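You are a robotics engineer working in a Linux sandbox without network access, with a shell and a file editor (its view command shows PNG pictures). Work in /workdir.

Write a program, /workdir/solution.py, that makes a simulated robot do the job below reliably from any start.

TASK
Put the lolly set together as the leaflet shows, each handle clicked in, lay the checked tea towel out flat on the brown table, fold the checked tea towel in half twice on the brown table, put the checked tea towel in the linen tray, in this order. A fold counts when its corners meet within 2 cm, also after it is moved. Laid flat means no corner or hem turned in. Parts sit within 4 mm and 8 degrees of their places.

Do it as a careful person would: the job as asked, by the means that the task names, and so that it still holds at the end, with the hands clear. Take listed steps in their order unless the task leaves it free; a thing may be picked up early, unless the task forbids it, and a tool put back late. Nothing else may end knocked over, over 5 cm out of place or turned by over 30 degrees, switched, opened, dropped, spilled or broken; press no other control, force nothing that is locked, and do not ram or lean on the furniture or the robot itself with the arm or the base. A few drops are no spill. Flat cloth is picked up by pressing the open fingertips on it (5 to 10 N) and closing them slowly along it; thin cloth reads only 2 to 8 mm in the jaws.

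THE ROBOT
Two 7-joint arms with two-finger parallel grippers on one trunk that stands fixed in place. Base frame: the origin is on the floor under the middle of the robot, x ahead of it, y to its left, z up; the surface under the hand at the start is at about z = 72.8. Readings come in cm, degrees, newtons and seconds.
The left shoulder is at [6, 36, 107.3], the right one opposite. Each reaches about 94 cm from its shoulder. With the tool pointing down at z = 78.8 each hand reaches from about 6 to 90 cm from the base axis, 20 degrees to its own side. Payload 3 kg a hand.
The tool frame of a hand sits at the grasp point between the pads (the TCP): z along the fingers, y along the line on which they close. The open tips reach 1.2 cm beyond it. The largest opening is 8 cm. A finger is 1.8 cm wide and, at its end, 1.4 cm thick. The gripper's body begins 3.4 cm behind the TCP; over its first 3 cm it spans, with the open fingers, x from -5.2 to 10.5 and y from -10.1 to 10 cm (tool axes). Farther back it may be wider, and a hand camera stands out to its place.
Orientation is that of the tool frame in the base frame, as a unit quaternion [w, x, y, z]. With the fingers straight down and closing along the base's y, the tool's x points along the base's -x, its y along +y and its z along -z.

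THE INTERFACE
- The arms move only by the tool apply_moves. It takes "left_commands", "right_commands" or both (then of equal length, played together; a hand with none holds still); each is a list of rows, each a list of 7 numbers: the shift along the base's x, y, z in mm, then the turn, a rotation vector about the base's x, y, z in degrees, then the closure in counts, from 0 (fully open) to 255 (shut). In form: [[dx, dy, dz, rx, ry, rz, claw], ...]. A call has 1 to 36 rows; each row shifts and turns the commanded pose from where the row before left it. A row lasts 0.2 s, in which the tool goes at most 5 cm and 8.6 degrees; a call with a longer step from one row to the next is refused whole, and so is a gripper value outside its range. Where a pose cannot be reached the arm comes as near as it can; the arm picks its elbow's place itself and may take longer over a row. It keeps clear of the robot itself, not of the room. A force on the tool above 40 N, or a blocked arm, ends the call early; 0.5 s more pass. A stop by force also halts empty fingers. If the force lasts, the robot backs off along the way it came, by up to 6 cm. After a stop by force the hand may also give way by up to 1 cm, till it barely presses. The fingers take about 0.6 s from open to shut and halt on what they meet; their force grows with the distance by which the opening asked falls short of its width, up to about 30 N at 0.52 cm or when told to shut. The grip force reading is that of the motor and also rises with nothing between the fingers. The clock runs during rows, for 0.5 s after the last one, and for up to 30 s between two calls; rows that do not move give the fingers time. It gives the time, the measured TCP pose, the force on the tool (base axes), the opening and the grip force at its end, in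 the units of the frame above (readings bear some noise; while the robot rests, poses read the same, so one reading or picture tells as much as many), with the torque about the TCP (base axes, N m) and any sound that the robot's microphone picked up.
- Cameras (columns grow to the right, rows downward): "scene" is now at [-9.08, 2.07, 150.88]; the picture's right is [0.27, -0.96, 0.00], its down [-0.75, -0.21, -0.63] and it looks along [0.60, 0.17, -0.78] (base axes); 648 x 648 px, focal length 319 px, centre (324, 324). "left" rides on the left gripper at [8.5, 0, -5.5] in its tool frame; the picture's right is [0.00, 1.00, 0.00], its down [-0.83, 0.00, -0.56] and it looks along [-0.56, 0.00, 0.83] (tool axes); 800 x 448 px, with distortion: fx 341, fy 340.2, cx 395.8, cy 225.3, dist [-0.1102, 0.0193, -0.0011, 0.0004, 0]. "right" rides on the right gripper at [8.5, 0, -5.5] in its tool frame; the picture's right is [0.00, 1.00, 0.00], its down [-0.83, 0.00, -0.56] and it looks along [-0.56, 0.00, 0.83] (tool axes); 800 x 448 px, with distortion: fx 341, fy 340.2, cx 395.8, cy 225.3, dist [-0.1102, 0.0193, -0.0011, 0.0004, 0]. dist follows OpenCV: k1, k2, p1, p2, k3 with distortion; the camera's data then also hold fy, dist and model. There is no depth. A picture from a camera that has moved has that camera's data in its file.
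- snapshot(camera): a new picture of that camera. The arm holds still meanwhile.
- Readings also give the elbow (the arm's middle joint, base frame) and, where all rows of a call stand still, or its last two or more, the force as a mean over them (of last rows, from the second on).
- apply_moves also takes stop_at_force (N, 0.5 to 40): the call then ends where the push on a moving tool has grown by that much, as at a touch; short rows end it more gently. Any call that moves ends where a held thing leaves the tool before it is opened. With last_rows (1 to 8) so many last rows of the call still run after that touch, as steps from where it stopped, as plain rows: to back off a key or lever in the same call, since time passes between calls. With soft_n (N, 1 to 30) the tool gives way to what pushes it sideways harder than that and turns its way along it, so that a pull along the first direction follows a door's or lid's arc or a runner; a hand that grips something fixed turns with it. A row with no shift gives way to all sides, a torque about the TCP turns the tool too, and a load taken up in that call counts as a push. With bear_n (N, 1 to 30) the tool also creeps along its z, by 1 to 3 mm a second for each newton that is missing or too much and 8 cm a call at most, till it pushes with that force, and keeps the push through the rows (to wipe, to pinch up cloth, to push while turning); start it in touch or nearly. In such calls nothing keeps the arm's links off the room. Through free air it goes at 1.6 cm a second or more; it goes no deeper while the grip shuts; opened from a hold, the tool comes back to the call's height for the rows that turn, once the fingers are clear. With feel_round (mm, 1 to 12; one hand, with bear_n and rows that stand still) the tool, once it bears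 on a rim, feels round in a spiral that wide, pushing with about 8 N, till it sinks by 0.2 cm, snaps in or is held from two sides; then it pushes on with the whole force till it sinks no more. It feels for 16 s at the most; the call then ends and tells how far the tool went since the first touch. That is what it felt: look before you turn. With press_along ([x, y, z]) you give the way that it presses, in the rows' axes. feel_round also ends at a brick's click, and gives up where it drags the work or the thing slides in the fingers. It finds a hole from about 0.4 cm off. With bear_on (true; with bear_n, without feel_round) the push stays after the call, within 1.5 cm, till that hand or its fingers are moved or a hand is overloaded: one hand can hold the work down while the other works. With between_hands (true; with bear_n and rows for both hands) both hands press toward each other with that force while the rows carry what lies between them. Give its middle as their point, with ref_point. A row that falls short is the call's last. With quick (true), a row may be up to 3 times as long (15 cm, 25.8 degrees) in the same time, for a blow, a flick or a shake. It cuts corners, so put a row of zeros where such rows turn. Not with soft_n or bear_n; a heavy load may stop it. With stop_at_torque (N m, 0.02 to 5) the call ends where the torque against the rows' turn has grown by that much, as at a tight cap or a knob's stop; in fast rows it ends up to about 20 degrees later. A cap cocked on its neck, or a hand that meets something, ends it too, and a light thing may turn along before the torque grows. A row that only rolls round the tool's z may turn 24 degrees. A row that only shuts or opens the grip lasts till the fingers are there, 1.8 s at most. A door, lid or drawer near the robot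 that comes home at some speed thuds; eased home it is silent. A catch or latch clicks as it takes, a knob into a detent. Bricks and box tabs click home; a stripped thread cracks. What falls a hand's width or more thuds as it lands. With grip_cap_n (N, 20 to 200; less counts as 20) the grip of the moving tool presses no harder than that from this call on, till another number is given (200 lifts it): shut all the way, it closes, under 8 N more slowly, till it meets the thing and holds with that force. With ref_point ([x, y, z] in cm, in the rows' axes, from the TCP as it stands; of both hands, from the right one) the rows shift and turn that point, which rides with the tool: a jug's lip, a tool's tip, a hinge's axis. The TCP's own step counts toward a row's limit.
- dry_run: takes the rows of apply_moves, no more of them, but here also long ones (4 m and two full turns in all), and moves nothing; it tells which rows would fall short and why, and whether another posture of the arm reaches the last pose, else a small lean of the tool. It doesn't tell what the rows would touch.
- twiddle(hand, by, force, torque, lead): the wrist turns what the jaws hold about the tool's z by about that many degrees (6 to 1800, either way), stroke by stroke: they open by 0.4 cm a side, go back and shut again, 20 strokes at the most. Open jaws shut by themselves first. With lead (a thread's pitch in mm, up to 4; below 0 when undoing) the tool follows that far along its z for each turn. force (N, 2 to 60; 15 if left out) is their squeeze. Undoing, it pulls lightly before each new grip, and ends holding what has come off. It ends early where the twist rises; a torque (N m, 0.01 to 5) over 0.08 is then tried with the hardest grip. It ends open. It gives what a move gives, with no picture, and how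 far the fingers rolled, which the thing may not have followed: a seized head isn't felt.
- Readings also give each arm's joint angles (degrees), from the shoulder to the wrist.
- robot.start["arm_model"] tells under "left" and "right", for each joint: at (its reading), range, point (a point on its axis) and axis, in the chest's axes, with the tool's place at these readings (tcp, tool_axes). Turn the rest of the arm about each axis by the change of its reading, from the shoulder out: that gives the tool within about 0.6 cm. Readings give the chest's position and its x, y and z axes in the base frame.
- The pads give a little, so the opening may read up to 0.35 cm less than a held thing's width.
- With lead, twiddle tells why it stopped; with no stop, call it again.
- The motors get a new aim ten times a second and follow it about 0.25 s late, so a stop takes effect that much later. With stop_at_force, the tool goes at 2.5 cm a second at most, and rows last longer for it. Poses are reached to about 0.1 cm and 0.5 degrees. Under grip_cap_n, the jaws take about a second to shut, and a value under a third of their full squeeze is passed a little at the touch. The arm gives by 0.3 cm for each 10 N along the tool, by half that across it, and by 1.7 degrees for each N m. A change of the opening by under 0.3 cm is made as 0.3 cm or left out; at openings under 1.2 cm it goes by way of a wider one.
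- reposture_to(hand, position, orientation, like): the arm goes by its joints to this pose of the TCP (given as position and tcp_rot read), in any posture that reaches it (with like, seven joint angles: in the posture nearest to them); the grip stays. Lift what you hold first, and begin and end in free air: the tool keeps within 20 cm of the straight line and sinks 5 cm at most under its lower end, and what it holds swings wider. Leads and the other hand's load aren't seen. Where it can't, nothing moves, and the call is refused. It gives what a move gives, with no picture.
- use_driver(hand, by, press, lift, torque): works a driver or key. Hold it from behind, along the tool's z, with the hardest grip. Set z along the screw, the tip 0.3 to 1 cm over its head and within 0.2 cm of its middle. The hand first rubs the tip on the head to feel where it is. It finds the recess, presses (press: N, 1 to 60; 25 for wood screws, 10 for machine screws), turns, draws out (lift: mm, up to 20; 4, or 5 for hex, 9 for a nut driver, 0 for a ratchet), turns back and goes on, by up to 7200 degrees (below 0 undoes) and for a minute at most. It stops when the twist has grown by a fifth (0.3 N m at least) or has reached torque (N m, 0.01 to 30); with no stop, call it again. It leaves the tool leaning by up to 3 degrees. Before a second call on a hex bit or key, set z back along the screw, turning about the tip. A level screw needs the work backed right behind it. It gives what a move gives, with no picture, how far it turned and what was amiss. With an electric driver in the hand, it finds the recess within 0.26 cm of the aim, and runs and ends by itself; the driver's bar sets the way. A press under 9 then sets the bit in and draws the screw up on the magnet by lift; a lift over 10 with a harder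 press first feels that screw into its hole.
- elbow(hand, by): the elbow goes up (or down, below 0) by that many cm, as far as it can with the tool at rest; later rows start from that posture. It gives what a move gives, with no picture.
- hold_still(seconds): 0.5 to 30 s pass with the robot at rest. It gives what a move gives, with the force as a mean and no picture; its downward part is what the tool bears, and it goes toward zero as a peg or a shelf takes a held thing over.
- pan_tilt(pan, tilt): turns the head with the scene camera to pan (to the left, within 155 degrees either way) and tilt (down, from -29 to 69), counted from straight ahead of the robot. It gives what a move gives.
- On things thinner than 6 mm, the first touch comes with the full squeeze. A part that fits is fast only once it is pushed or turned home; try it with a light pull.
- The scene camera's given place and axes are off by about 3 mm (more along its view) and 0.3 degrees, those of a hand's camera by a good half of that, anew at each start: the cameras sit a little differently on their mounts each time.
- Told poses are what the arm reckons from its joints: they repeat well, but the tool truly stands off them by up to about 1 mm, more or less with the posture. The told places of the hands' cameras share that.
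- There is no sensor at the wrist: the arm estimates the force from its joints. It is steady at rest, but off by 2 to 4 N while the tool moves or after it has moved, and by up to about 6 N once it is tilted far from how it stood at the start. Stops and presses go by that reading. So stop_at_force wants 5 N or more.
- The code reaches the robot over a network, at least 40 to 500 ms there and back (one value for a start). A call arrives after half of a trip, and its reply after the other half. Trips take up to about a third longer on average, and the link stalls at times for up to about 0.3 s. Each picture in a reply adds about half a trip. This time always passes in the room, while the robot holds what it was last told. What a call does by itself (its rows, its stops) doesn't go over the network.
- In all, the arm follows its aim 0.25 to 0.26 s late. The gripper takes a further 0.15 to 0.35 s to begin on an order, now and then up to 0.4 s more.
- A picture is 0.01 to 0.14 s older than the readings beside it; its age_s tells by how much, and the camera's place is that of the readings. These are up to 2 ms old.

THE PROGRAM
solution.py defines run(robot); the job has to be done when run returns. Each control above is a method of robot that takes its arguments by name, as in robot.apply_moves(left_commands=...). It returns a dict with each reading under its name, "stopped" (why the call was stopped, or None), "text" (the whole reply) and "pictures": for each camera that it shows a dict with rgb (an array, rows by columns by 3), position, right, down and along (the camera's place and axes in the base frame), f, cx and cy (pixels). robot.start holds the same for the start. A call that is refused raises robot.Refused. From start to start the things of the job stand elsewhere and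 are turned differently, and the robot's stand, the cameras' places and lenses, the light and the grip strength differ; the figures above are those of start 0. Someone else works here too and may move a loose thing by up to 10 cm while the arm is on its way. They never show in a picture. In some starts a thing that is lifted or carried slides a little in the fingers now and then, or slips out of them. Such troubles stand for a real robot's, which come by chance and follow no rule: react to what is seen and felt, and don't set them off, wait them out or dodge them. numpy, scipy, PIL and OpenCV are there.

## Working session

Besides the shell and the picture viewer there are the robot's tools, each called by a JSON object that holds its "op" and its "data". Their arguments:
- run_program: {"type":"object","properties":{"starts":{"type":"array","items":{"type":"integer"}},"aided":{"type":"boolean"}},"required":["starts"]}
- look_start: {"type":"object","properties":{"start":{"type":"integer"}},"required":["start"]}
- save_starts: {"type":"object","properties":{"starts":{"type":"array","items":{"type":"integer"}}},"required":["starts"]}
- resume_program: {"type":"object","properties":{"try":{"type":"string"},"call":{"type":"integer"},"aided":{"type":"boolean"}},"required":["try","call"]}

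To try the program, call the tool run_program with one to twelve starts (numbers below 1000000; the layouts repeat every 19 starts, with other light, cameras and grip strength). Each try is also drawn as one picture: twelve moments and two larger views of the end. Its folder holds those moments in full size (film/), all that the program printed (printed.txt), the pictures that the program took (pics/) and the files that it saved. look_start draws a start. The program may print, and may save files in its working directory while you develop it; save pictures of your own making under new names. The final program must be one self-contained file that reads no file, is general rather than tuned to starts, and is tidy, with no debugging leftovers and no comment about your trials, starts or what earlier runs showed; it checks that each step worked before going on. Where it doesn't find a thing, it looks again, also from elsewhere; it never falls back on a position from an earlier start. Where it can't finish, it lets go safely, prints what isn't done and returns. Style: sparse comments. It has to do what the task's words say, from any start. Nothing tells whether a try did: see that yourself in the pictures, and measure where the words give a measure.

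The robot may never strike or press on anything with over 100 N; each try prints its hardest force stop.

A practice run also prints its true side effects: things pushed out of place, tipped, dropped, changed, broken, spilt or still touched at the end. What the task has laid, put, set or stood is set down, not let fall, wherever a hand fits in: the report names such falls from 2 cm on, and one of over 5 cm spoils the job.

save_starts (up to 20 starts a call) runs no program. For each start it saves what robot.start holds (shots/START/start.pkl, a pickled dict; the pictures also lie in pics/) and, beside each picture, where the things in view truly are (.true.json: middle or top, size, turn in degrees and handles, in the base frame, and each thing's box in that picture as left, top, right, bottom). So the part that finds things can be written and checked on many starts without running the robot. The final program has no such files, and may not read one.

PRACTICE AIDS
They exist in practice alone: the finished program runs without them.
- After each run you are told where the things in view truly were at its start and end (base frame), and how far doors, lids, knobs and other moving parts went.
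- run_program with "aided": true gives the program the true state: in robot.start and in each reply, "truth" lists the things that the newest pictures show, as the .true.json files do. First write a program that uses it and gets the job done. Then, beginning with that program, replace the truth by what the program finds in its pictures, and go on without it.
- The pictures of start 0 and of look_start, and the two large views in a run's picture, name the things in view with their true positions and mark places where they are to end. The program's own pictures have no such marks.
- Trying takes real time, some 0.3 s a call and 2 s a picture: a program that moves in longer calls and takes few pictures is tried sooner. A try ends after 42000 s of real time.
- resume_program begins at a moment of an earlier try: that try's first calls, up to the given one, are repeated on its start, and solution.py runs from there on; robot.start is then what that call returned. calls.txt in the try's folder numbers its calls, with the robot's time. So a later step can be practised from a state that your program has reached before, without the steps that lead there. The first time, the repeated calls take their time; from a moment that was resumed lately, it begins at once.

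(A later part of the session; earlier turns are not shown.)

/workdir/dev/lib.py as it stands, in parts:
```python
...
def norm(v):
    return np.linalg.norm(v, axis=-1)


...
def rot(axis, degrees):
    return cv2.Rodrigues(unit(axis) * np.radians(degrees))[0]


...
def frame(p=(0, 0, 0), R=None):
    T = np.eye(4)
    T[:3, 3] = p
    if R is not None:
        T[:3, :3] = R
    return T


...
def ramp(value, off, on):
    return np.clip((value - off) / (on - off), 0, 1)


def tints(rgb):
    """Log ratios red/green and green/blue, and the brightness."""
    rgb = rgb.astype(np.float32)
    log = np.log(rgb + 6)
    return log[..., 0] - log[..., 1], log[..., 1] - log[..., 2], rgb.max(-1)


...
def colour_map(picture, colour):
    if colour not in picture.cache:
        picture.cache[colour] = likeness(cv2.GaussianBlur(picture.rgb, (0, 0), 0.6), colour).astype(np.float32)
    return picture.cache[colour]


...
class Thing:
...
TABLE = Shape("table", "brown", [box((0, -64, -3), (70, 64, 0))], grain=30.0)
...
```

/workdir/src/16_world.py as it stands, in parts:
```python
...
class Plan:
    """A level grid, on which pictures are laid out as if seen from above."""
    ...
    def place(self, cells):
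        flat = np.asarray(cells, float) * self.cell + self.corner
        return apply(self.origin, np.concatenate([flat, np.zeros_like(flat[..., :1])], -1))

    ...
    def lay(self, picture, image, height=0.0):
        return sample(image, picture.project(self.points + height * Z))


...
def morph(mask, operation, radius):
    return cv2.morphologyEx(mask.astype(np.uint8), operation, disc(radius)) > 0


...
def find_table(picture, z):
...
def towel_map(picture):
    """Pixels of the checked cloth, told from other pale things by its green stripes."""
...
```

```bash
cd /workdir && cat src/10_vision.py src/12_models.py
```

```text
# ---------------------------------------------------------------- colours

def ramp(value, off, on):
    return np.clip((value - off) / (on - off), 0, 1)


def tints(rgb):
    """Log ratios red/green and green/blue, and the brightness."""
    rgb = rgb.astype(np.float32)
    log = np.log(rgb + 6)
    return log[..., 0] - log[..., 1], log[..., 1] - log[..., 2], rgb.max(-1)


def likeness(rgb, colour):
    a, b, light = tints(rgb)
    if colour == "orange":
        return ramp(a + b, 0.9, 1.2) * ramp(a, 0.36, 0.48) * ramp(b, 0.38, 0.58) * ramp(light, 35, 60)
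    if colour == "blue":
        return ramp(a + b, -0.1, -0.45) * ramp(b, 0.0, -0.12)
    if colour == "green":
        return ramp(a, 0.05, -0.2) * ramp(b + 0.5 * a, 0.2, 0.4)
    if colour == "pale":
        return ramp(a, 0.18, 0.08) * ramp(a + b, -0.65, -0.4) * ramp(b - a, 0.3, 0.18) * ramp(light, 45, 75)
    if colour == "check":
        return ramp(b - a, 0.12, 0.2) * ramp(a, -0.04, -0.09) * ramp(b + a, 0.25, 0.15) * ramp(b, -0.06, -0.01)
    if colour == "cloth":
        return ramp(a, 0.17, 0.09) * ramp(b + a, 0.36, 0.24) * ramp(b, -0.2, -0.12) * ramp(light, 25, 45)
    if colour == "wood":
        return ramp(b - a, -0.02, 0.12) * ramp(a, 0.48, 0.38) * ramp(a, 0.02, 0.1) * ramp(b, 0.18, 0.28)
    if colour == "brown":
        return ramp(a, 0.1, 0.2) * ramp(b - a, 0.12, 0.02) * ramp(a - b, 0.24, 0.16) * ramp(a + b, 1.2, 0.95)
    return ramp(light, 80, 50)


def colour_map(picture, colour):
    if colour not in picture.cache:
        picture.cache[colour] = likeness(cv2.GaussianBlur(picture.rgb, (0, 0), 0.6), colour).astype(np.float32)
    return picture.cache[colour]


# ---------------------------------------------------------------- shapes

class Hull:
    """A convex solid."""

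    def __init__(self, corners):
        self.corners = np.asarray(corners, float)
        hull = ConvexHull(self.corners)
        self.planes, face = np.unique(hull.equations.round(6), axis=0, return_inverse=True)
        face = face.ravel()
        edges = [(*np.delete(hull.simplices[i], k), face[i], face[j])
                 for i, near in enumerate(hull.neighbors) for k, j in enumerate(near) if face[i] < face[j]]
        self.edges, self.faces = np.hsplit(np.array(edges), 2)

    def distance(self, points):
        """Signed distance, which near edges errs on the short side."""
        return (points @ self.planes[:, :3].T + self.planes[:, 3]).max(-1)

    def entry(self, eye, points, grow):
        """Where the line from the eye (0) through each point (1) enters the solid; inf if it misses."""
        height = self.planes[:, :3] @ eye + self.planes[:, 3] - grow
        rate = (points - eye) @ self.planes[:, :3].T
        cut = -height / np.where(np.abs(rate) < 1e-9, 1e-9, rate)
        near, far = np.where(rate < 0, cut, -np.inf).max(1), np.where(rate >= 0, cut, np.inf).min(1)
        return np.where((near < far) & (far > 0), near, np.inf)

    def outline(self, eye, spacing):
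        """Points on the silhouette and the outward direction at each."""
        facing = self.planes[:, :3] @ eye + self.planes[:, 3] > 0
        a, b = self.corners[self.edges[facing[self.faces[:, 0]] != facing[self.faces[:, 1]]].T]
        outward = unit(np.cross(b - a, a - eye))
        outward *= np.sign(((a - self.corners.mean(0)) * outward).sum(1, keepdims=True))
        counts = np.maximum(1, np.round(norm(np.cross(b - a, unit(a - eye))) / spacing)).astype(int)
        edge = np.repeat(np.arange(len(a)), counts)
        share = (np.arange(len(edge)) - (np.cumsum(counts) - counts)[edge] + 0.5) / counts[edge]
        return a[edge] + share[:, None] * (b - a)[edge], outward[edge]


def box(low, high):
    return Hull(list(itertools.product(*zip(low, high))))


def taper(*levels):
    """Solid through rectangles given as (z, width in x, width in y)."""
    return Hull([(i * wx / 2, j * wy / 2, z) for z, wx, wy in levels for i in (-1, 1) for j in (-1, 1)])


def turned(*levels):
    """Solid through circles given as (z, diameter)."""
    return Hull([heading(a) * d / 2 + z * Z for z, d in levels for a in np.arange(0, 360, 18)])


class Shape:
    def __init__(self, name, colour, hulls, rests=(), grain=0.6):
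        self.name, self.colour, self.hulls = name, colour, hulls
        self.corners = np.vstack([h.corners for h in hulls])
        self.middle = (self.corners.min(0) + self.corners.max(0)) / 2
        self.radius = norm(self.corners - self.middle).max()
        self.rests = [self.resting(R) for R in rests or [np.eye(3)]]
        skin = []
        for hull in hulls:
            for a, b, c in hull.corners[ConvexHull(hull.corners).simplices]:
                n = int(1.5 * max(norm(b - a), norm(c - a), norm(c - b)) / grain) + 1
                skin += [a + (i * (b - a) + j * (c - a)) / n for i in range(n + 1) for j in range(n + 1 - i)]
        skin = np.vstack([self.corners, skin])
        skin = skin[self.distance(skin) > -0.01]
        self.skin = skin[np.unique(np.round(skin / grain), axis=0, return_index=True)[1]]

    def resting(self, R):
        return frame(-at_height(R @ self.middle, (self.corners @ R.T)[:, 2].min()), R)

    def distance(self, points):
        return np.min([h.distance(points) for h in self.hulls], 0)


class Thing:
    def __init__(self, shape, pose):
        self.shape, self.pose = shape, pose

    @property
    def middle(self):
        return apply(self.pose, self.shape.middle)

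    @property
    def skin(self):
        return apply(self.pose, self.shape.skin)

    def distance(self, points):
        return self.shape.distance(apply(inverse(self.pose), points))

    def entry(self, eye, points, grow):
        back = inverse(self.pose)
        return np.min([h.entry(apply(back, eye), apply(back, points), grow) for h in self.shape.hulls], 0)

    def outline(self, picture, spacing=4.0):
        eye = apply(inverse(self.pose), picture.eye)
        pixel = norm(eye - self.shape.middle) / picture.focal[0]
        found = [h.outline(eye, spacing * pixel) for h in self.shape.hulls]
        points, outward = (np.vstack(part) for part in zip(*found))
        free = np.all([np.isinf(h.entry(eye, points + k * pixel * outward, 0.0))
                       for h in self.shape.hulls for k in (0.5, 2.5)], 0)
        return points[free], outward[free]

    def draw(self, picture, canvas, value=1):
        for hull in self.shape.hulls:
            a, b = apply(self.pose, hull.corners)[hull.edges.T]
            points = np.linspace(a, b, 5).reshape(-1, 3)
            points = points[picture.depth(points) > 1.0]
            if len(points) > 2:
                rim = cv2.convexHull(np.round(16 * picture.project(points)).astype(np.int32))
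                cv2.fillConvexPoly(canvas, rim, value, shift=4)
        return canvas


def rounded(wx, wy, cut, *heights):
    return Hull([(i * (wx / 2 - a), j * (wy / 2 - cut + a), z)
                 for i in (-1, 1) for j in (-1, 1) for a in (0, cut) for z in heights])


# The parts have z up as they sit in the finished set, and x across their thin side.
MOULD = Shape("mould", "pale",
              [taper((0, 1.4, 3.1), (1.6, 2.0, 4.0), (6.4, 2.0, 4.0)), taper((6.4, 2.7, 4.7), (7.2, 2.7, 4.7))],
              [rot(Y, 180), rot(Y, 86), rot(X, 86), np.eye(3)])
HANDLE = Shape("handle", "orange",
               [taper((0, 0.28, 0.5), (0.4, 0.28, 1.0), (4.4, 0.28, 1.0)),
                taper((4.38, 1.15, 3.1), (4.68, 1.45, 3.4), (5.1, 1.45, 3.4)),
                taper((5.1, 2.66, 4.64), (5.38, 2.66, 4.64)), rounded(0.86, 2.18, 0.18, 5.38, 8.5)],
               [rot(Y, 106), rot(Y, 77), rot(X, 111), rot(X, 68)])
FUNNEL = Shape("funnel", "green",
               [turned((0, 0.78), (0.4, 1.1), (2.5, 1.1)), turned((2.45, 1.65), (4.42, 4.22), (5.4, 4.22))],
               [rot(Y, 180), rot(Y, 69), rot(Y, 90)])
STAND = Shape("stand", "blue", [box((-8.2, -3.6, 0), (8.2, 3.6, 4.2)), box((-1.4, 3.6, 0), (1.4, 6.8, 4.2))], grain=0.9)
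BLOCK = Shape("block", "wood", [taper((0, 16.4, 5.2), (3.0, 16.4, 5.2))], grain=0.9)
TRAY = Shape("tray", "wood", [rounded(31.0, 23.0, 1.0, 0, 3.5)], grain=1.5)
LEAFLET = Shape("leaflet", "pale", [taper((0, 19.3, 42.0), (26.5, 0.3, 42.0))], grain=2.0)
TABLE = Shape("table", "brown", [box((0, -64, -3), (70, 64, 0))], grain=30.0)
TABLE_HEIGHT = 72.8
TRAY_FLOOR = 0.6

SEATS = ([(MOULD, frame((x, 0, 0.4))) for x in (-5.6, 0, 5.6)]
         + [(HANDLE, frame((x, 0, 2.5))) for x in (-5.6, 0, 5.6)]
         + [(FUNNEL, frame((0, 5.4, 1.8)))])

PAD = Shape("pad", "black", [Hull([(s * x, y, z) for s in (-1, 1) for y in (0.0, 1.02)
                                   for x, z in ((0.8, -0.56), (0.8, 0.95), (0.7, 1.14), (0.52, 1.22))])])
FINGER = Shape("finger", "pale",
               [box((-0.88, 0, -0.58), (0.88, 1.42, TIP)),
                Hull([(s * x, y, z) for s in (-1, 1) for x, y, z in (
                    (0.9, 0.9, -0.5), (0.9, 1.6, -0.5), (1.05, 2.65, -2.5), (1.05, 1.5, -4.0), (1.05, 2.65, -4.0))])])
GRIPPER = Shape("gripper", "pale",
                [taper((-3.4, 3.9, 20.0), (-5.0, 4.2, 20.5), (-10.0, 4.8, 20.2)),
                 box((-5.2, -1.8, -7.6), (-2.0, 1.8, -4.5)),
                 Hull([(x, y, z) for y in (-1.1, 1.1) for x, z in ((7.6, -6.1), (9.35, -4.9), (10.6, -6.7), (8.8, -7.9))]),
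                 Hull([(x, y, z + dz) for y in (-0.5, 0.5) for dz in (-0.6, 0.6) for x, z in ((2, -8.8), (8.5, -6.7))]),
                 rounded(9.2, 9.2, 2.7, -10.0, -28.0)], grain=1.0)


def fingers(tool, opening, shape=FINGER):
    return [Thing(shape, tool @ frame(R=rot(Z, turn)) @ frame(opening / 2 * Y)) for turn in (0, 180)]


def hand_parts(tool, opening):
    return fingers(tool, opening) + [Thing(GRIPPER, tool)]


def clearance(parts, points, enough=3.0):
    """Distance between solids and a cloud of points, up to `enough`."""
    for part in parts:
        local = apply(inverse(part.pose), points)
        for hull in part.shape.hulls:
            reach = max(enough, 0.0)
            near = ((local > hull.corners.min(0) - reach) & (local < hull.corners.max(0) + reach)).all(1)
            if near.any():
                enough = min(enough, float(hull.distance(local[near]).min()))
    return enough


def skin_of(things):
    return np.vstack([t.skin for t in things])
```

```bash
cd /workdir && cat src/14_fit.py src/16_world.py dev/tools.py dev/build.sh dev/m3.py
```

```text
# ---------------------------------------------------------------- fitting shapes to pictures

def match_outline(thing, picture, reach, others=()):
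    """Pairs points of the thing's silhouette with the colour edges found within `reach` pixels."""
    local, outward = thing.outline(picture)
    points = apply(thing.pose, local)
    pixels = picture.project(points)
    keep = picture.inside(pixels, 4) & (picture.depth(points) > 2)
    for other in others:
        if other is not thing and keep.any():
            behind_too = other.shape.colour == thing.shape.colour
            keep[keep] = other.entry(picture.eye, points[keep], 0.15) > (1e3 if behind_too else 1.0)
    if not keep.any():
        return np.zeros((0, 3)), np.zeros((0, 2)), np.zeros((0, 2)), 0
    local, pixels = local[keep], pixels[keep]
    normals = unit(picture.project(apply(thing.pose, local + 0.02 * outward[keep])) - pixels)
    steps = np.arange(-reach - 4, reach + 4.1, 0.5)
    profile = sample(picture.rgb, pixels[:, None] + steps[:, None] * normals[:, None]).astype(np.float32)
    alike = ndimage.uniform_filter1d(likeness(profile, thing.shape.colour), 3, axis=1)
    drop = alike[:, 5:-11] - alike[:, 11:-5]
    best = (drop * (1 - 0.35 * np.abs(steps[8:-8]) / reach)).argmax(1)
    rows = np.arange(len(best))
    window = profile[rows[:, None], best[:, None] + np.arange(2, 15)]
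    change = window[:, :2].mean(1) - window[:, -2:].mean(1)
    slope = np.maximum(((window[:, :-1] - window[:, 1:]) * change[:, None]).sum(-1), 0)
    slope = np.maximum(slope - 0.3 * slope.max(1, keepdims=True), 0) + 1e-6
    offset = steps[best + 8] + slope @ np.arange(-2.75, 3, 0.5) / slope.sum(1)
    good = drop[rows, best] > 0.4
    return local[good], (pixels + offset[:, None] * normals)[good], normals[good], len(good)


def fit(thing, views, spread, axes=None, reaches=(10, 6, 4, 3)):
    """Moves the thing until its silhouette lies on the edges in the views.

    A view is a picture with the things that may hide this one. `spread` is the expected error of
    the pose, as shifts and turns in the frame `axes`; a zero holds that freedom fixed. Returns the
    share of the silhouette that lies on an edge.
    """
    axes = frame(thing.middle) if axes is None else axes
    first = inverse(axes) @ thing.pose
    basis = np.diag(np.asarray(spread, float))[np.nonzero(spread)]
    state, errors, total = np.zeros(len(basis)), np.zeros(0), 0

    def residuals(v, matches):
        pose = axes @ twist(v @ basis) @ first
        return np.concatenate([((picture.project(apply(pose, local)) - pixels) * normals).sum(1)
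                               for (picture, _), (local, pixels, normals, _) in zip(views, matches)])

    for reach in reaches:
        matches = [match_outline(thing, picture, reach, others) for picture, others in views]
        total = sum(m[3] for m in matches)
        if sum(len(m[0]) for m in matches) < 8:
            return 0.0
        state, errors = robust_solve(lambda v: residuals(v, matches), state, reach / 4)
        thing.pose = axes @ twist(state @ basis) @ first
    return float((np.abs(errors) < 1.5).sum() / total)


def robust_solve(residuals, state, scale):
    """Gauss-Newton with outliers weighed down and a unit prior on the state."""
    unit_steps = np.eye(len(state))
    for widen in (3, 2, 1, 1, 1):
        errors = residuals(state)
        J = np.column_stack([(residuals(state + 1e-3 * e) - errors) * 1e3 for e in unit_steps])
        weight = 4 / (1 + (errors / (scale * widen)) ** 2)
        state = state - np.linalg.solve(J.T @ (weight[:, None] * J) + unit_steps, J.T @ (weight * errors) + state)
    return state, residuals(state)


def calibrate_mount(pictures):
    """How a hand camera truly sits, from where it sees the pads of its own fingers."""
    spread = np.array([0.15, 0.15, 0.25, 0.05, 0.05, 0.2])
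    state = np.zeros(6)

    def residuals(v, matches):
        for picture in pictures:
            picture.pose = picture.told @ twist(v * spread)
        return np.concatenate([((picture.project(apply(pad.pose, local)) - pixels) * normals).sum(1)
                               for picture, pad, (local, pixels, normals, _) in matches])

    for reach in (14, 8, 4, 3):
        matches = [(p, pad, match_outline(pad, p, reach)) for p in pictures for pad in fingers(p.tool, p.opening, PAD)]
        state, errors = robust_solve(lambda v: residuals(v, matches), state, reach / 4)
    return twist(state * spread), float((np.abs(errors) < 1.5).sum() / sum(m[2][3] for m in matches))


# ---------------------------------------------------------------- finding things

class Plan:
    """A level grid, on which pictures are laid out as if seen from above."""

    def __init__(self, origin, xs, ys, cell):
        self.origin, self.cell, self.corner = origin, cell, np.array([xs[0], ys[0]], float)
        columns, rows = np.meshgrid(np.arange(round((xs[1] - xs[0]) / cell)), np.arange(round((ys[1] - ys[0]) / cell)))
        self.points = self.place(np.stack([columns, rows], -1))

    def place(self, cells):
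        flat = np.asarray(cells, float) * self.cell + self.corner
        return apply(self.origin, np.concatenate([flat, np.zeros_like(flat[..., :1])], -1))

    def cells(self, points):
        return (apply(inverse(self.origin), points)[..., :2] - self.corner) / self.cell

    def lay(self, picture, image, height=0.0):
        return sample(image, picture.project(self.points + height * Z))


def disc(radius):
    size = 2 * max(int(round(radius)), 0) + 1
    return cv2.getStructuringElement(cv2.MORPH_ELLIPSE, (size, size))


def morph(mask, operation, radius):
    return cv2.morphologyEx(mask.astype(np.uint8), operation, disc(radius)) > 0


def largest(mask, weights=None):
    labels, count = ndimage.label(mask)
    if not count:
        return mask
    return labels == 1 + np.argmax(ndimage.sum_labels(mask if weights is None else weights, labels, 1 + np.arange(count)))


def cells_of(mask):
    return np.argwhere(mask)[:, ::-1].astype(np.float32)


def rectangle(points):
    """Middle, direction of the long side, length and width of the least rectangle round the points."""
    middle, (a, b), turn = cv2.minAreaRect(np.ascontiguousarray(points[:, :2], np.float32))
    return at_height(middle, points[:, 2].mean()), wrap(turn if a >= b else turn + 90, 180), max(a, b), min(a, b)


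def find_table(picture, z):
    plan = Plan(frame(z * Z), (10, 135), (-105, 105), 0.5)
    brown = cv2.GaussianBlur(plan.lay(picture, colour_map(picture, "brown")), (0, 0), 1.5) > 0.5
    top = largest(morph(brown, cv2.MORPH_OPEN, 3))
    if top.sum() < 4000:
        return None
    points = plan.place(cells_of(top))
    middle, turn, _, _ = rectangle(points)
    ahead = heading(wrap(turn + 90, 180))
    front = middle + ahead * (np.percentile((points - middle) @ ahead, 0.2) + 1.5)
    table = Thing(TABLE, aim(front, Z, ahead))
    fit(table, [(picture, ())], (2, 2, 0, 0, 0, 2))
    return table


def find_tray(picture, table):
    plan = Plan(table.pose, (0, 70), (-68, 68), 0.5)
    wood = largest(morph(plan.lay(picture, colour_map(picture, "wood"), 2.5) > 0.5, cv2.MORPH_OPEN, 3))
    if wood.sum() < 1600:
        return None
    middle, turn, _, _ = rectangle(plan.place(cells_of(wood)))
    tray = Thing(TRAY, frame(middle, rot(Z, turn)))
    return tray if fit(tray, [(picture, hiders(picture))], (2, 2, 0, 0, 0, 5)) > 0.4 else None


def find_leaflet(picture, table):
    plan = Plan(table.pose, (25, 66), (-64, 64), 0.5)
    covered = (plan.lay(picture, colour_map(picture, "pale")) > 0.5) & ~(plan.lay(picture, towel_map(picture)) > 0.5)
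    sheet = largest(morph(morph(covered, cv2.MORPH_CLOSE, 1), cv2.MORPH_OPEN, 1))
    lines = np.flatnonzero(sheet.any(1))
    if len(lines) < 40:
        return None
    foot = plan.place(np.column_stack([sheet[lines].argmax(1), lines]))
    on_line = max((np.abs((foot - a) @ np.cross(unit(b - a), Z)) < 0.6 for a, b in zip(foot, foot[25:])), key=np.sum)
    first, last = foot[on_line][[0, -1]]
    along = unit(last - first)
    leaflet = Thing(LEAFLET, aim(last - 21 * along + 9.65 * np.cross(along, Z), Z, np.cross(along, Z)))
    fit(leaflet, [(picture, ())], (1, 1, 0, 0, 0, 2), reaches=(5, 3))
    return leaflet


def hiders(picture, things=()):
    return list(things) + ([] if picture.tool is None else fingers(picture.tool, picture.opening))


def shadow(picture, things, grow=2):
    canvas = np.zeros((picture.height, picture.width), np.uint8)
    for thing in things:
        thing.draw(picture, canvas)
    return morph(canvas, cv2.MORPH_DILATE, grow)


def towel_map(picture):
    """Pixels of the checked cloth, told from other pale things by its green stripes."""
    if "towel" not in picture.cache:
        per_cm = picture.focal[0] / max(1.3 * (picture.eye[2] - TABLE_HEIGHT), 10.0)
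        stripes = morph(colour_map(picture, "check") > 0.5, cv2.MORPH_OPEN, 0.2 * per_cm)
        woven = largest(morph(stripes, cv2.MORPH_CLOSE, 2.2 * per_cm))
        woven &= woven.sum() > 25 * per_cm ** 2
        near = ndimage.distance_transform_edt(~woven) < 3.2 * per_cm if woven.any() else woven
        picture.cache["towel"] = (largest(near & (colour_map(picture, "cloth") > 0.5)) | woven).astype(np.float32)
    return picture.cache["towel"]


def evidence(picture, colour, known):
    """Per pixel: above 0 where it speaks for a thing of that colour, below 0 where against it."""
    alike = colour_map(picture, colour)
    covering = np.max([colour_map(picture, c) for c in ("orange", "blue", "green", "pale", "wood")], 0)
    votes = alike - 0.3 * (1 - alike) - 1.5 * (1 - covering)
    votes[towel_map(picture) > 0.5] = -0.6
    taken = shadow(picture, [t for t in known if t.shape.colour == colour or t.shape is LEAFLET], 1)
    votes[taken] = np.minimum(votes[taken], 0.0)
    votes[shadow(picture, hiders(picture))] = 0.0
    return votes


def find(shape, pictures, table, known):
    """The best match for one more thing of this shape resting on the table, or None."""
    maps = [evidence(p, shape.colour, known) for p in pictures]

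    def votes(points):
        seen = np.array([sample(m, p.project(points)) for p, m in zip(pictures, maps)])
        return seen.sum(0) / np.maximum((seen != 0).sum(0), 2)

    plan = Plan(table.pose, (0, 62), (-64, 64), 0.6)
    rough = np.max([votes(plan.points + z * Z) for z in (0.8, 1.6, 2.6)], 0)
    spots = plan.points[rough > 0.25]
    for other in known:
        spots = spots[other.distance(spots + Z) > 0.3]
    if not len(spots):
        return None
    spots = spots[::1 + len(spots) // 900]
    probe = shape.skin[::1 + len(shape.skin) // 50]
    probe = shape.middle + 0.9 * (probe - shape.middle)
    guesses = []
    for rest in shape.rests:
        poses = [frame(R=rot(Z, yaw)) @ rest for yaw in range(0, 360, 12)]
        scores = np.array([votes(spots[:, None] + apply(pose, probe)).mean(1) for pose in poses])
        for _ in range(3):
            turn, spot = np.unravel_index(scores.argmax(), scores.shape)
            guesses.append((scores[turn, spot], shifted(poses[turn], spots[spot])))
            scores[:, norm(spots - spots[spot]) < 3] = -9
    best, top = None, 0.0
    for score, pose in guesses:
        if score > max(g[0] for g in guesses) - 0.35:
            thing = Thing(shape, pose)
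            share = fit(thing, [(p, hiders(p, known)) for p in pictures if p.tool is not None],
                        (0.6, 0.6, 0.3, 0, 0, 8), reaches=(7, 5, 3, 3))
            filled = votes(apply(thing.pose, probe)).mean()
            if share > 0.4 and filled > 0.25 and share + filled > top:
                best, top = thing, share + filled
    return best


from lib import *
import json,glob,pickle,time,sys,os
np.set_printoptions(precision=2,suppress=True,linewidth=220)
def load(f):
    d=json.load(open(f[:-4]+'.json')); d['rgb']=cv2.imread(f)[...,::-1]
    cam=os.path.basename(f)[:-4].split('_')[1]
    p=Picture(d,cam)
    if cam!='scene':
        p.tool=p.told@inverse(aim([8.53,0,-5.56],[-.561,0,.828],[0,1,0]))
    return p
class View:
    def __init__(s,pic,box=None,k=1):
        s.pic=pic; s.k=k; x,y,w,h=box or (0,0,pic.width,pic.height); s.o=np.array([x,y])
        M=np.array([[k,0,(-x+.5)*k-.5],[0,k,(-y+.5)*k-.5]],float)
        s.im=cv2.warpAffine(pic.rgb[...,::-1].copy(),M,(int(w*k),int(h*k)),flags=cv2.INTER_CUBIC)
    def px(s,uv): return (np.asarray(uv)-s.o+.5)*s.k-.5
    def line(s,a,b,c=(0,255,0)):
        P=np.linspace(a,b,8)
        if (s.pic.depth(P)<1).any(): return
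        cv2.polylines(s.im,[(s.px(s.pic.project(P))*16).astype('i4')],False,c,1,cv2.LINE_AA,4)
    def dots(s,uv,c=(0,255,0),r=1):
        for p in s.px(np.reshape(uv,(-1,2))): cv2.circle(s.im,tuple(int(v) for v in np.round(p)),r,c,-1)
    def box(s,T,lo,hi,c=(0,255,0)):
        C=np.array(list(itertools.product(*zip(lo,hi))),float)
        for i in range(8):
            for j in (1,2,4):
                if not i&j: s.line(apply(T,C[i]),apply(T,C[i|j]),c)
def around(pic,P,w,h,k):
    u,v=pic.project(P); return View(pic,(int(u-w/2),int(v-h/2),w,h),k)
def tile(ims,cols,out='/workdir/dev/a.png'):
    h=max(i.shape[0] for i in ims); w=max(i.shape[1] for i in ims)
    rows=-(-len(ims)//cols); M=np.zeros((rows*h,cols*w,3),'u1')
    for k,i in enumerate(ims): M[k//cols*h:k//cols*h+i.shape[0],k%cols*w:k%cols*w+i.shape[1]]=i if i.ndim==3 else i[...,None]
    cv2.imwrite(out,M)
def shot(s,cam):
    d=pickle.load(open(f'/workdir/shots/{s}/start.pkl','rb'))
    if cam=='scene': return Picture(d['pictures'][cam],cam)
    return Picture(d['pictures'][cam],cam,read_pose(d,cam),d[cam+'_gripper_width'])
def show_fit(v,thing,others=(),reach=3):
    p=v.pic
    l,px,n,c=match_outline(thing,p,reach,others)
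    v.dots(px,(0,0,255)); v.dots(p.project(apply(thing.pose,thing.outline(p,2)[0])),(0,255,0),0)
    return v
#!/bin/bash
# usage: build.sh [extra dev files]
cd /workdir && cat src/*.py "$@" > solution.py && python3 -c "import ast;ast.parse(open('solution.py').read())" && cat src/*.py > dev/lib.py && wc -l solution.py
from tools import *
ims=[];LAY={}
for s in range(19):
    p=shot(s,'scene'); t0=time.time(); tb=find_table(p,72.8); tr=find_tray(p,tb); lf=find_leaflet(p,tb)
    d=lambda t:None if t is None else np.round([*t.middle[:2],bearing(t.pose[:3,0])],1).tolist()
    if s in(3,5,12,13,14,15) or tr is None or lf is None: print(s,d(tb),d(tr),d(lf),round(time.time()-t0,2))
    LAY[s]=[None if t is None else t.pose for t in (tb,tr,lf)]
    v=around(p,tb.middle-8*X,int(1.6*p.focal[0]),int(.75*p.focal[0]),400/int(1.6*p.focal[0]))
    for t in (tb,tr,lf):
        if t: v.dots(p.project(apply(t.pose,t.outline(p,2)[0])),(0,255,0),0)
    v.dots(cv2.findContours((towel_map(p)>.5).astype('u1'),0,1)[0][0][:,0],(0,0,255),0)
    ims.append(v.im)
tile(ims,4); pickle.dump(LAY,open('lay.pkl','wb'))
```

```bash
cd /workdir && cat dev/xt.py dev/x2.py dev/mont.py; python3 dev/mont.py 4 0.6 shots/{0,1,2,4,6,8,9,10,11,14,16,18}/pics/000_scene.png; ls dev shots/3 shots/3/pics; cat shots/3/pics/000_scene.true.json | head -c 3500
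```

```text
import time
np.set_printoptions(precision=2,suppress=True,linewidth=200)
def thing(rep,name):
    return [t for t in rep.get('truth',[]) if t['name']==name]
def towel(rig,cam='scene'):
    r=rig.robot.snapshot(camera=cam); t=thing(r,'checked tea towel')
    if t: print('   towel',t[0]['own_corners'],t[0]['lies_open'],t[0]['top_z']); return np.array(t[0]['own_corners'])
def note(rig,tag,h):
    print(tag,round(time.time()%1000),rig.place(h),rig.force(h),rig.opening(h),rig.state[h+'_finger_force'],'|',' | '.join(l for l in rig.state['text'].split('\n') if not l.startswith(('left_','right_','chest','head')) and 'joints allow' not in l))
def pinch0(rig,h,p,yaw,tz,w=3.5,lean=0):
    rig.asked[h]=w
    rig.move(h,[down(at_height(p,tz+14),yaw,lean),down(at_height(p,tz+2.5),yaw,lean)])
    rig.move(h,down(at_height(p,tz+0.7),yaw,lean),speed=0.3,stop_at_force=6); note(rig,'touch',h)
    rows=[rig.row(h)]*3
    for ww in np.linspace(w,0,8):
        rig.asked[h]=ww; rows.append(rig.row(h))
    rig.send({h:rows+rows[-1:]*2},bear_n=7); note(rig,'shut',h)
    if rig.state['stopped']: rig.grip(h,0); note(rig,'shut2',h)
def top(rig,c,tz,h='left',height=38):
    o=OTHER[h]
    rig.move_both({k:shifted(rig.pose(k),15*Z) for k in HANDS})
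    rig.move_both({h:down([c[0]+4,c[1],tz+height-9],0,-34) if c[0]<62 else down([c[0]-4,c[1],tz+height-9],0,-15),o:down([42,SIDE[o]*36,tz+32])}); return towel(rig,h)
def run(robot):
    rig=Rig(robot); rig.asked={h:0 for h in HANDS}
    tz=72.6
    S=np.array([50,8,tz])
    def go(*cs,d=13,lean=0,yaw=45,**kw):
        rig.move_both({h:[down(S+c+SIDE[h]*d*heading(79),-11-SIDE[h]*yaw,lean) for c in cs] for h in HANDS},**kw)
    go([25,-3,54],speed=3,lean=45,yaw=0); towel(rig); note(rig,'hang','left'); note(rig,'hang','right')
    go([25,-3,54],speed=3,lean=45,yaw=80); towel(rig); note(rig,'hang','left'); note(rig,'hang','right')
    go([25,-3,54],speed=3,lean=45,yaw=80,d=14); towel(rig); note(rig,'hang','left'); note(rig,'hang','right')
    go([38,-6,53],speed=2,lean=60); towel(rig); note(rig,'hang','left'); note(rig,'hang','right')
    go([20,-3,34],speed=2,lean=45);go([-8,3,8],[-12,3.5,3],speed=2,lean=20); towel(rig); note(rig,'hang','left'); note(rig,'hang','right')
    rig.grip(HANDS,5); go([-16,4,6],lean=20,d=16)
    top(rig,[60,8],tz,height=48)
import sys,cv2,numpy as np,os
def mont(files,cols,scale,out='/workdir/dev/a.png'):
    ims=[]
    for f in files:
        im=cv2.imread(f); im=cv2.resize(im,None,fx=scale,fy=scale,interpolation=cv2.INTER_AREA)
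        cv2.putText(im,os.path.basename(f)[:-4],(5,16),0,0.5,(0,255,255),1); ims.append(im)
    h=max(i.shape[0] for i in ims); w=max(i.shape[1] for i in ims)
    rows=-(-len(ims)//cols); M=np.zeros((rows*h,cols*w,3),'u1')
    for k,i in enumerate(ims): M[k//cols*h:k//cols*h+i.shape[0],k%cols*w:k%cols*w+i.shape[1]]=i
    cv2.imwrite(out,M)
if __name__=='__main__': mont(sys.argv[3:],int(sys.argv[1]),float(sys.argv[2]))
dev:
a.png
b.png
build.sh
lay.pkl
lib.py
m1.py
m2.py
m3.py
mont.py
tools.py
x1.py
x2.py
xt.py

shots/3:
pics
start.pkl

shots/3/pics:
000_left.json
000_left.png
000_left.true.json
000_right.json
000_right.png
000_right.true.json
000_scene.json
000_scene.png
000_scene.true.json
{"time_s": 0.0, "things": [{"name": "lolly stand", "centre": [63.0, -27.6, 74.4], "size": [16.4, 10.4, 4.2], "yaw": -85.0, "tilt": 0, "foot_top_z": [72.3, 76.5], "box": [400, 283, 450, 311]}, {"name": "filling funnel", "centre": [51.0, -14.8, 75.0], "size": [4.4, 4.4, 5.4], "yaw": -75.0, "tilt": 180, "foot_top_z": [72.3, 77.7], "box": [383, 312, 396, 327]}, {"name": "lolly mould", "centre": [49.4, -27.3, 75.9], "size": [2.7, 4.7, 7.2], "yaw": -84.0, "tilt": 180, "foot_top_z": [72.3, 79.5], "box": [419, 313, 433, 335]}, {"name": "lolly mould", "centre": [51.5, -33.3, 75.9], "size": [2.7, 4.7, 7.2], "yaw": -75.0, "tilt": 180, "foot_top_z": [72.3, 79.5], "box": [435, 310, 452, 332]}, {"name": "lolly mould", "centre": [51.5, -40.9, 75.9], "size": [2.7, 4.7, 7.2], "yaw": -77.0, "tilt": 180, "foot_top_z": [72.3, 79.5], "box": [456, 313, 475, 334]}, {"name": "lolly handle", "centre": [61.5, -1.7, 73.9], "size": [2.7, 4.7, 8.6], "yaw": 158.0, "tilt": 106, "foot_top_z": [71.4, 76.3], "box": [348, 285, 361, 304]}, {"name": "lolly handle", "centre": [60.4, -46.4, 73.9], "size": [2.7, 4.7, 8.6],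 "yaw": 132.0, "tilt": 106, "foot_top_z": [71.4, 76.3], "box": [464, 301, 484, 316]}, {"name": "lolly handle", "centre": [71.0, -12.3, 73.9], "size": [2.7, 4.7, 8.6], "yaw": -178.0, "tilt": 106, "foot_top_z": [71.4, 76.3], "box": [377, 270, 390, 289]}, {"name": "checked tea towel", "centre": [54.2, 15.1, 74.5], "corners": [[69.7, 23.0, 72.4], [51.6, 27.2, 75.5], [44.3, 13.4, 75.7], [55.3, 3.4, 75.7]], "top_z": 78.9, "own_corners": [[47.0, 10.7, 73.2], [54.8, 3.4, 72.3], [64.9, 24.6, 72.3], [46.8, 21.0, 74.9]], "lies_open": 0.21, "box": [276, 275, 341, 327]}, {"name": "brown table", "top": [71.8, 11.7, 72.3], "size": [128.0, 70.0], "yaw": -79.0}, {"name": "tray", "top": [53.4, 56.0, 72.9], "size": [21.8, 29.8], "yaw": -96.0}, {"name": "drying block", "centre": [75.9, -26.7, 73.8], "size": [16.4, 5.2, 3.0], "yaw": -79.0, "tilt": 0, "foot_top_z": [72.3, 75.3], "box": [397, 267, 441, 282]}]}
```

View /workdir/start0/pics/000_scene.png

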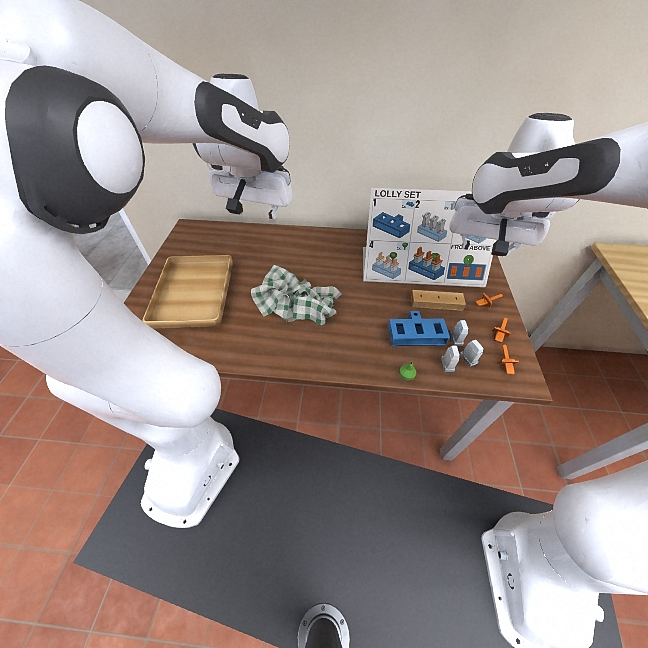

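View /workdir/dev/a.png

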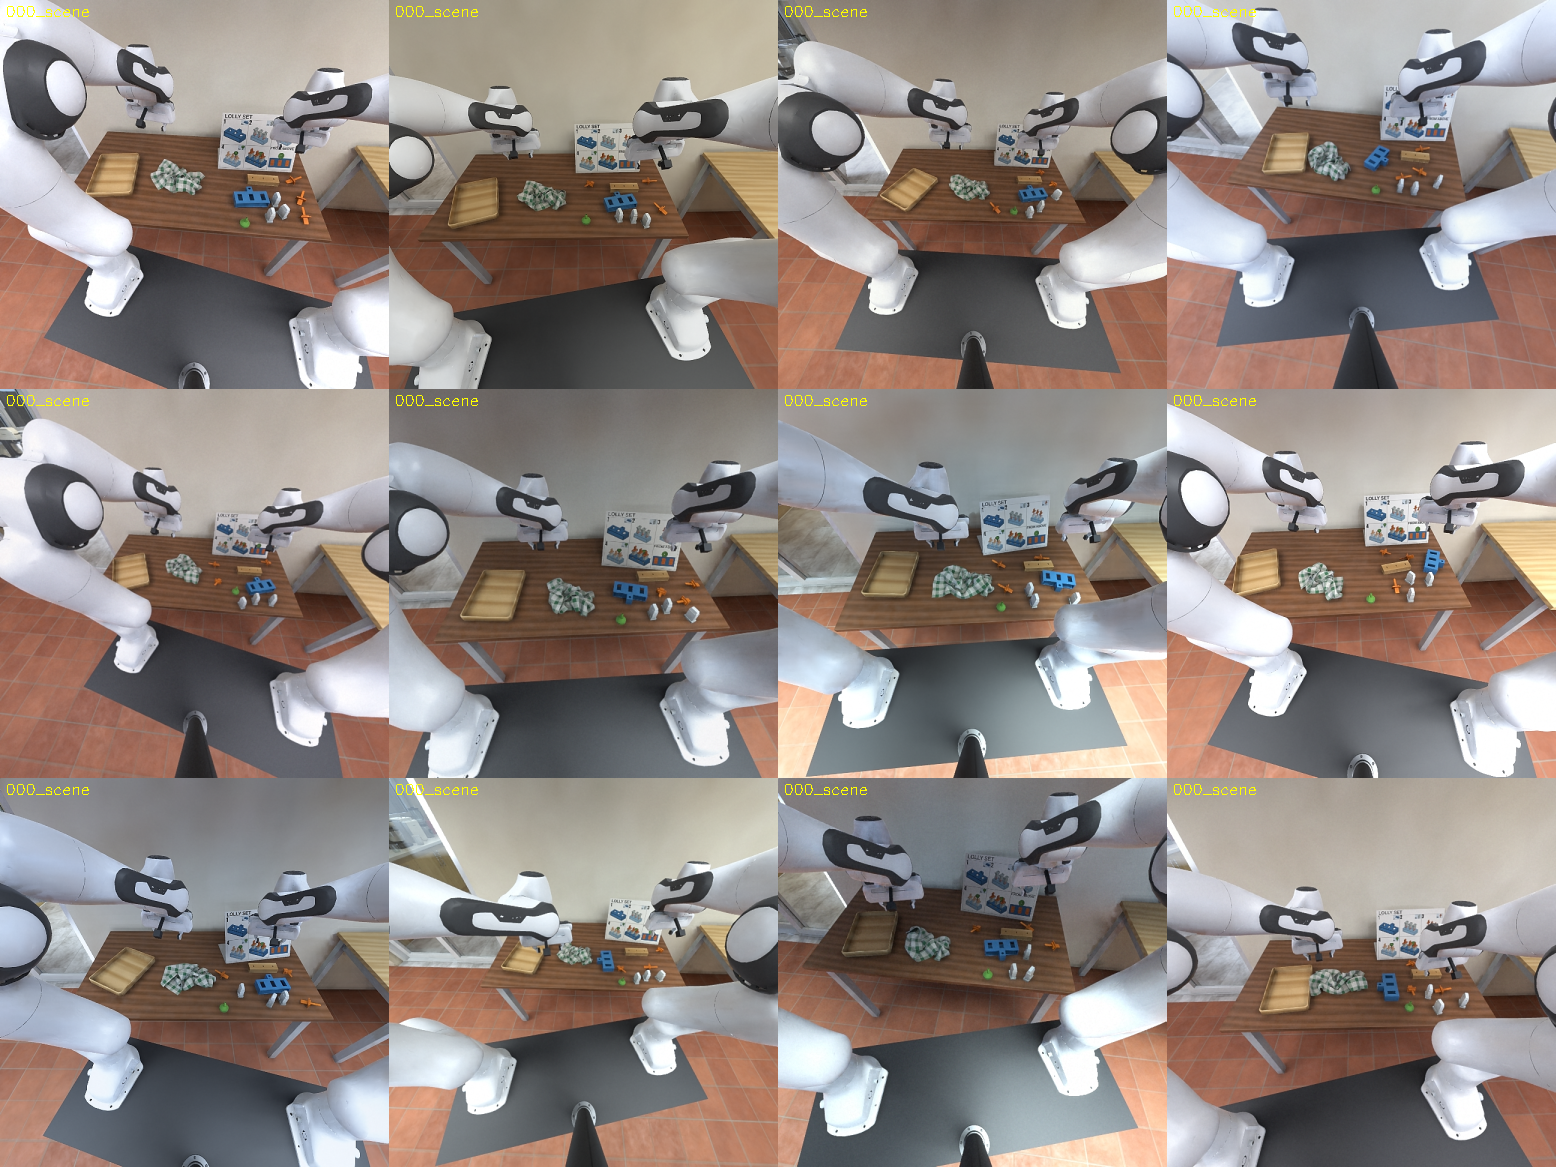

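```bash
cd /workdir && python3 - <<'E'
import re
s=open('src/16_world.py').read()
a=s.index('def find_table'); b=s.index('def find_tray')
s=s[:a]+'''def find_table(picture, z):
    """The rectangle of the table's size that is brown inside and has the clearest edges."""
    a, b, light = tints(picture.rgb)
    looks = np.dstack([4 * a, 4 * b, np.log(light + 6), colour_map(picture, "brown")])
    found = []
    for turn in np.arange(-24, 24.1, 1.0):
        plan = Plan(frame(z * Z, rot(Z, turn)), (5, 140), (-110, 110), 0.5)
        laid = plan.lay(picture, looks)
        sides = []
        for axis, length in ((1, 256), (0, 140)):
            smooth = cv2.blur(laid[..., :3], (3, 25) if axis else (25, 3))
            step = np.tanh(norm(np.roll(smooth, 2, axis) - np.roll(smooth, -2, axis)) / 0.8)
            step = ndimage.uniform_filter1d(step, length, 1 - axis)
            sides += [np.roll(step, s * (198 - length // 2), axis) for s in (-1, 1)]
        score = (sum(sides) + 2 * cv2.blur(laid[..., 3], (140, 256)))[134:-134, 76:-76]
        row, column = np.unravel_index(score.argmax(), score.shape)
        found.append((score.max(), turn, plan.place([column + 6, row + 134])))
    score, turn, front = max(found, key=lambda f: f[0])
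    print(round(score, 2))
    return Thing(TABLE, frame(front, rot(Z, turn))) if score > 2.0 else None


'''+s[b:]
open('src/16_world.py','w').write(s)
E
dev/build.sh && cd dev && python3 m3.py
```

```text
819 solution.py
3.33
3.48
3.34
3.75
3 [70.7, 11.2, 11.0] [52.9, 55.8, -6.6] [97.1, -17.6, 10.2] 0.81
3.83
3.69
5 [65.5, -2.9, -10.0] [69.5, 43.5, -28.2] [83.1, -39.8, -9.8] 0.83
3.01
3.61
3.76
3.62
3.34
3.12
3.82
12 [77.8, -14.0, -12.0] [75.5, 31.4, -31.0] [93.0, -49.4, -12.9] 0.83
3.55
13 [75.6, 16.3, 7.0] [60.9, 61.0, -5.1] [96.2, -15.8, 17.9] 0.84
2.95
14 [52.4, -11.0, -14.0] [74.6, 25.8, -21.2] [94.2, 9.6, -0.9] 0.83
2.97
15 [78.6, -6.2, -10.0] [73.9, 35.6, 2.1] [90.4, -44.3, -14.2] 0.82
3.78
16 [76.6, 1.5, -14.0] None [91.2, -30.5, -21.5] 0.83
3.27
2.97
18 [58.1, 8.4, 24.0] [67.4, 21.8, -6.2] None 0.82
```

View /workdir/dev/a.png

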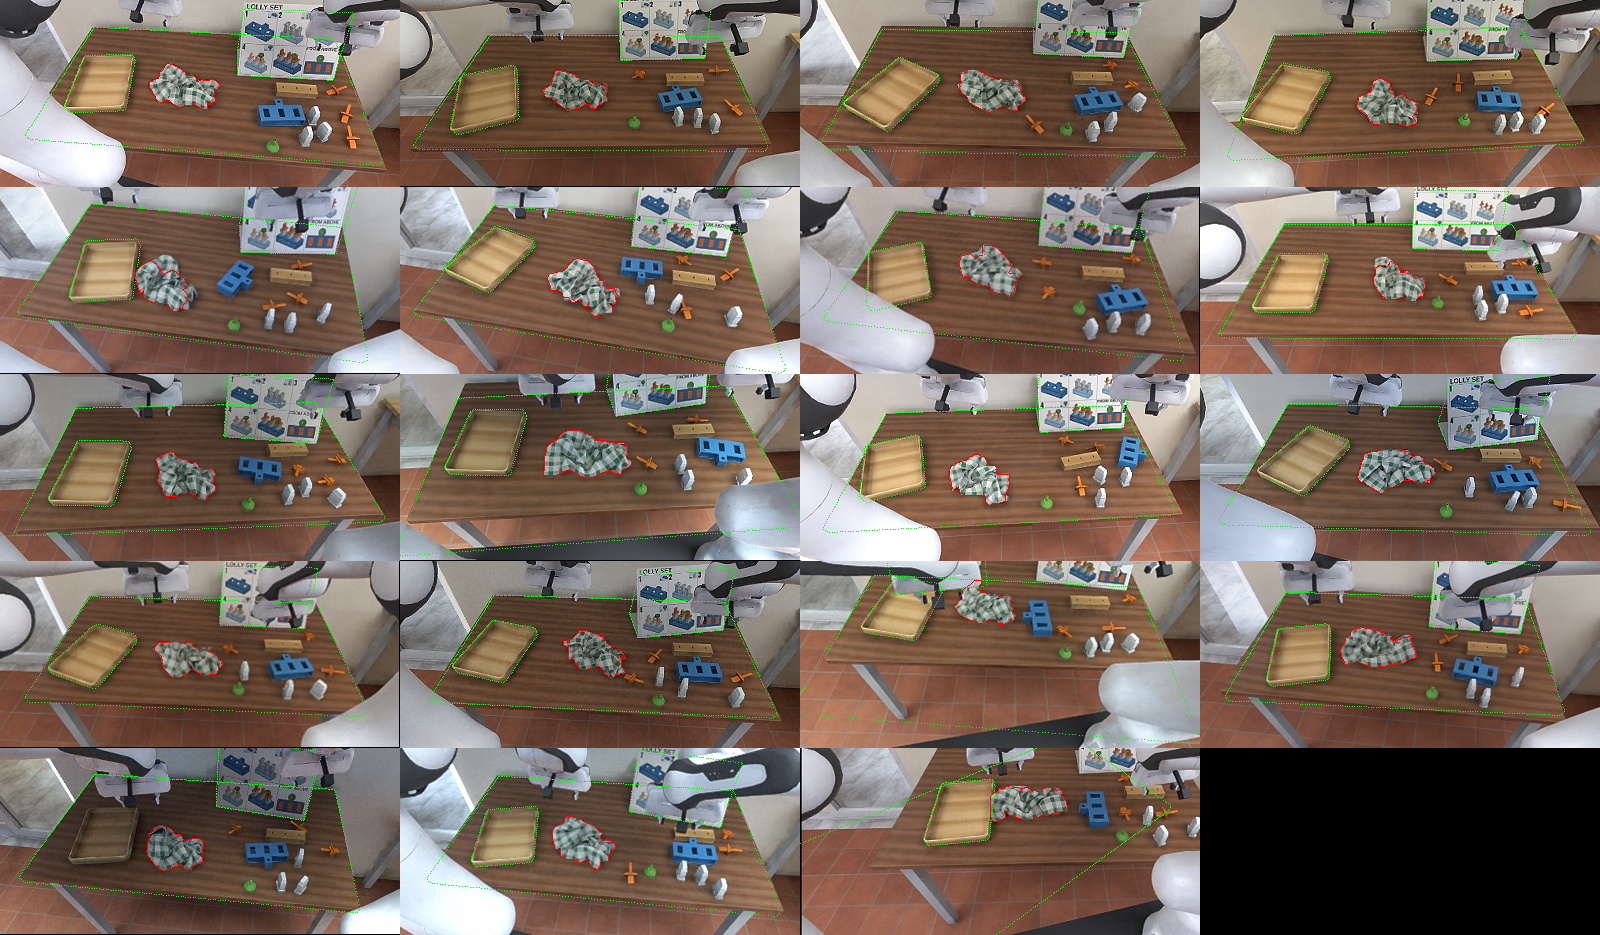

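```bash
cd /workdir && python3 - <<'E'
s=open('src/16_world.py').read()
a=s.index('def find_table'); b=s.index('def find_tray')
s=s[:a]+'''def find_table(picture, z):
    """The rectangle of the table's size that has its colour inside and the clearest edges."""
    a, b, light = tints(picture.rgb)
    looks = np.dstack([4 * a, 4 * b, np.log(light + 6)])
    near = morph(towel_map(picture) + colour_map(picture, "green") > 0.5, cv2.MORPH_DILATE, 12)
    near &= colour_map(picture, "brown") > 0.5
    if not near.any():
        return None
    off = (cv2.blur(looks, (3, 3)) - np.median(looks[near], 0)) * np.float32([1, 1, 0.5])
    looks = np.dstack([looks, ramp(norm(off) + np.abs(off[..., 0] - off[..., 1]), 0.9, 0.4)])
    found = []
    for turn in np.arange(-24, 24.1, 0.75):
        plan = Plan(frame(z * Z, rot(Z, turn)), (5, 140), (-110, 110), 0.5)
        laid = plan.lay(picture, looks)
        score = 2 * cv2.blur(laid[..., 3], (140, 256))
        for axis, length, half in ((1, 256, 70), (0, 140, 128)):
            smooth = cv2.blur(laid, (1, 25) if axis else (25, 1))
            step = np.tanh(norm((np.roll(smooth, 2, axis) - np.roll(smooth, -2, axis))[..., :3]) / 0.6)
            for side in (-1, 1):
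                edge = ndimage.uniform_filter1d(step * np.roll(smooth[..., 3], 3 * side, axis), length, 1 - axis)
                score += np.roll(edge, -side * half, axis)
        score = score[134:-134, 76:-76]
        row, column = np.unravel_index(score.argmax(), score.shape)
        found.append((score.max(), turn, plan.place([column + 6, row + 134])))
    score, turn, front = max(found, key=lambda f: f[0])
    print(round(score, 2), end=' ')
    return Thing(TABLE, frame(front, rot(Z, turn))) if score > 1.6 else None


'''+s[b:]
open('src/16_world.py','w').write(s)
E
dev/build.sh && cd dev && python3 m3.py
```

```text
826 solution.py
3.14 3.56 3.4 3.74 3 [70.6, 11.5, 11.2] [53.0, 55.7, -6.6] [97.1, -17.6, 10.2] 1.18
3.66 3.54 5 [65.7, -2.9, -11.2] [69.5, 43.5, -28.0] [83.1, -39.8, -9.7] 1.2
2.83 3.62 3.69 2.97 3.06 3.0 3.82 12 [77.8, -14.0, -12.0] [75.5, 31.4, -31.0] [93.0, -49.4, -12.9] 1.16
3.42 13 [74.6, 16.4, 6.7] [60.9, 61.0, -5.2] [96.2, -15.9, 17.9] 1.21
2.88 14 [74.3, -16.3, -9.7] [74.6, 25.8, -21.3] [94.2, 9.7, -0.6] 1.18
2.95 15 [77.6, -6.8, -13.5] [73.8, 35.7, 2.3] [90.4, -44.3, -14.2] 1.22
2.77 16 [75.9, 1.4, -15.0] None [91.2, -30.5, -21.5] 1.28
3.13 2.83 
```

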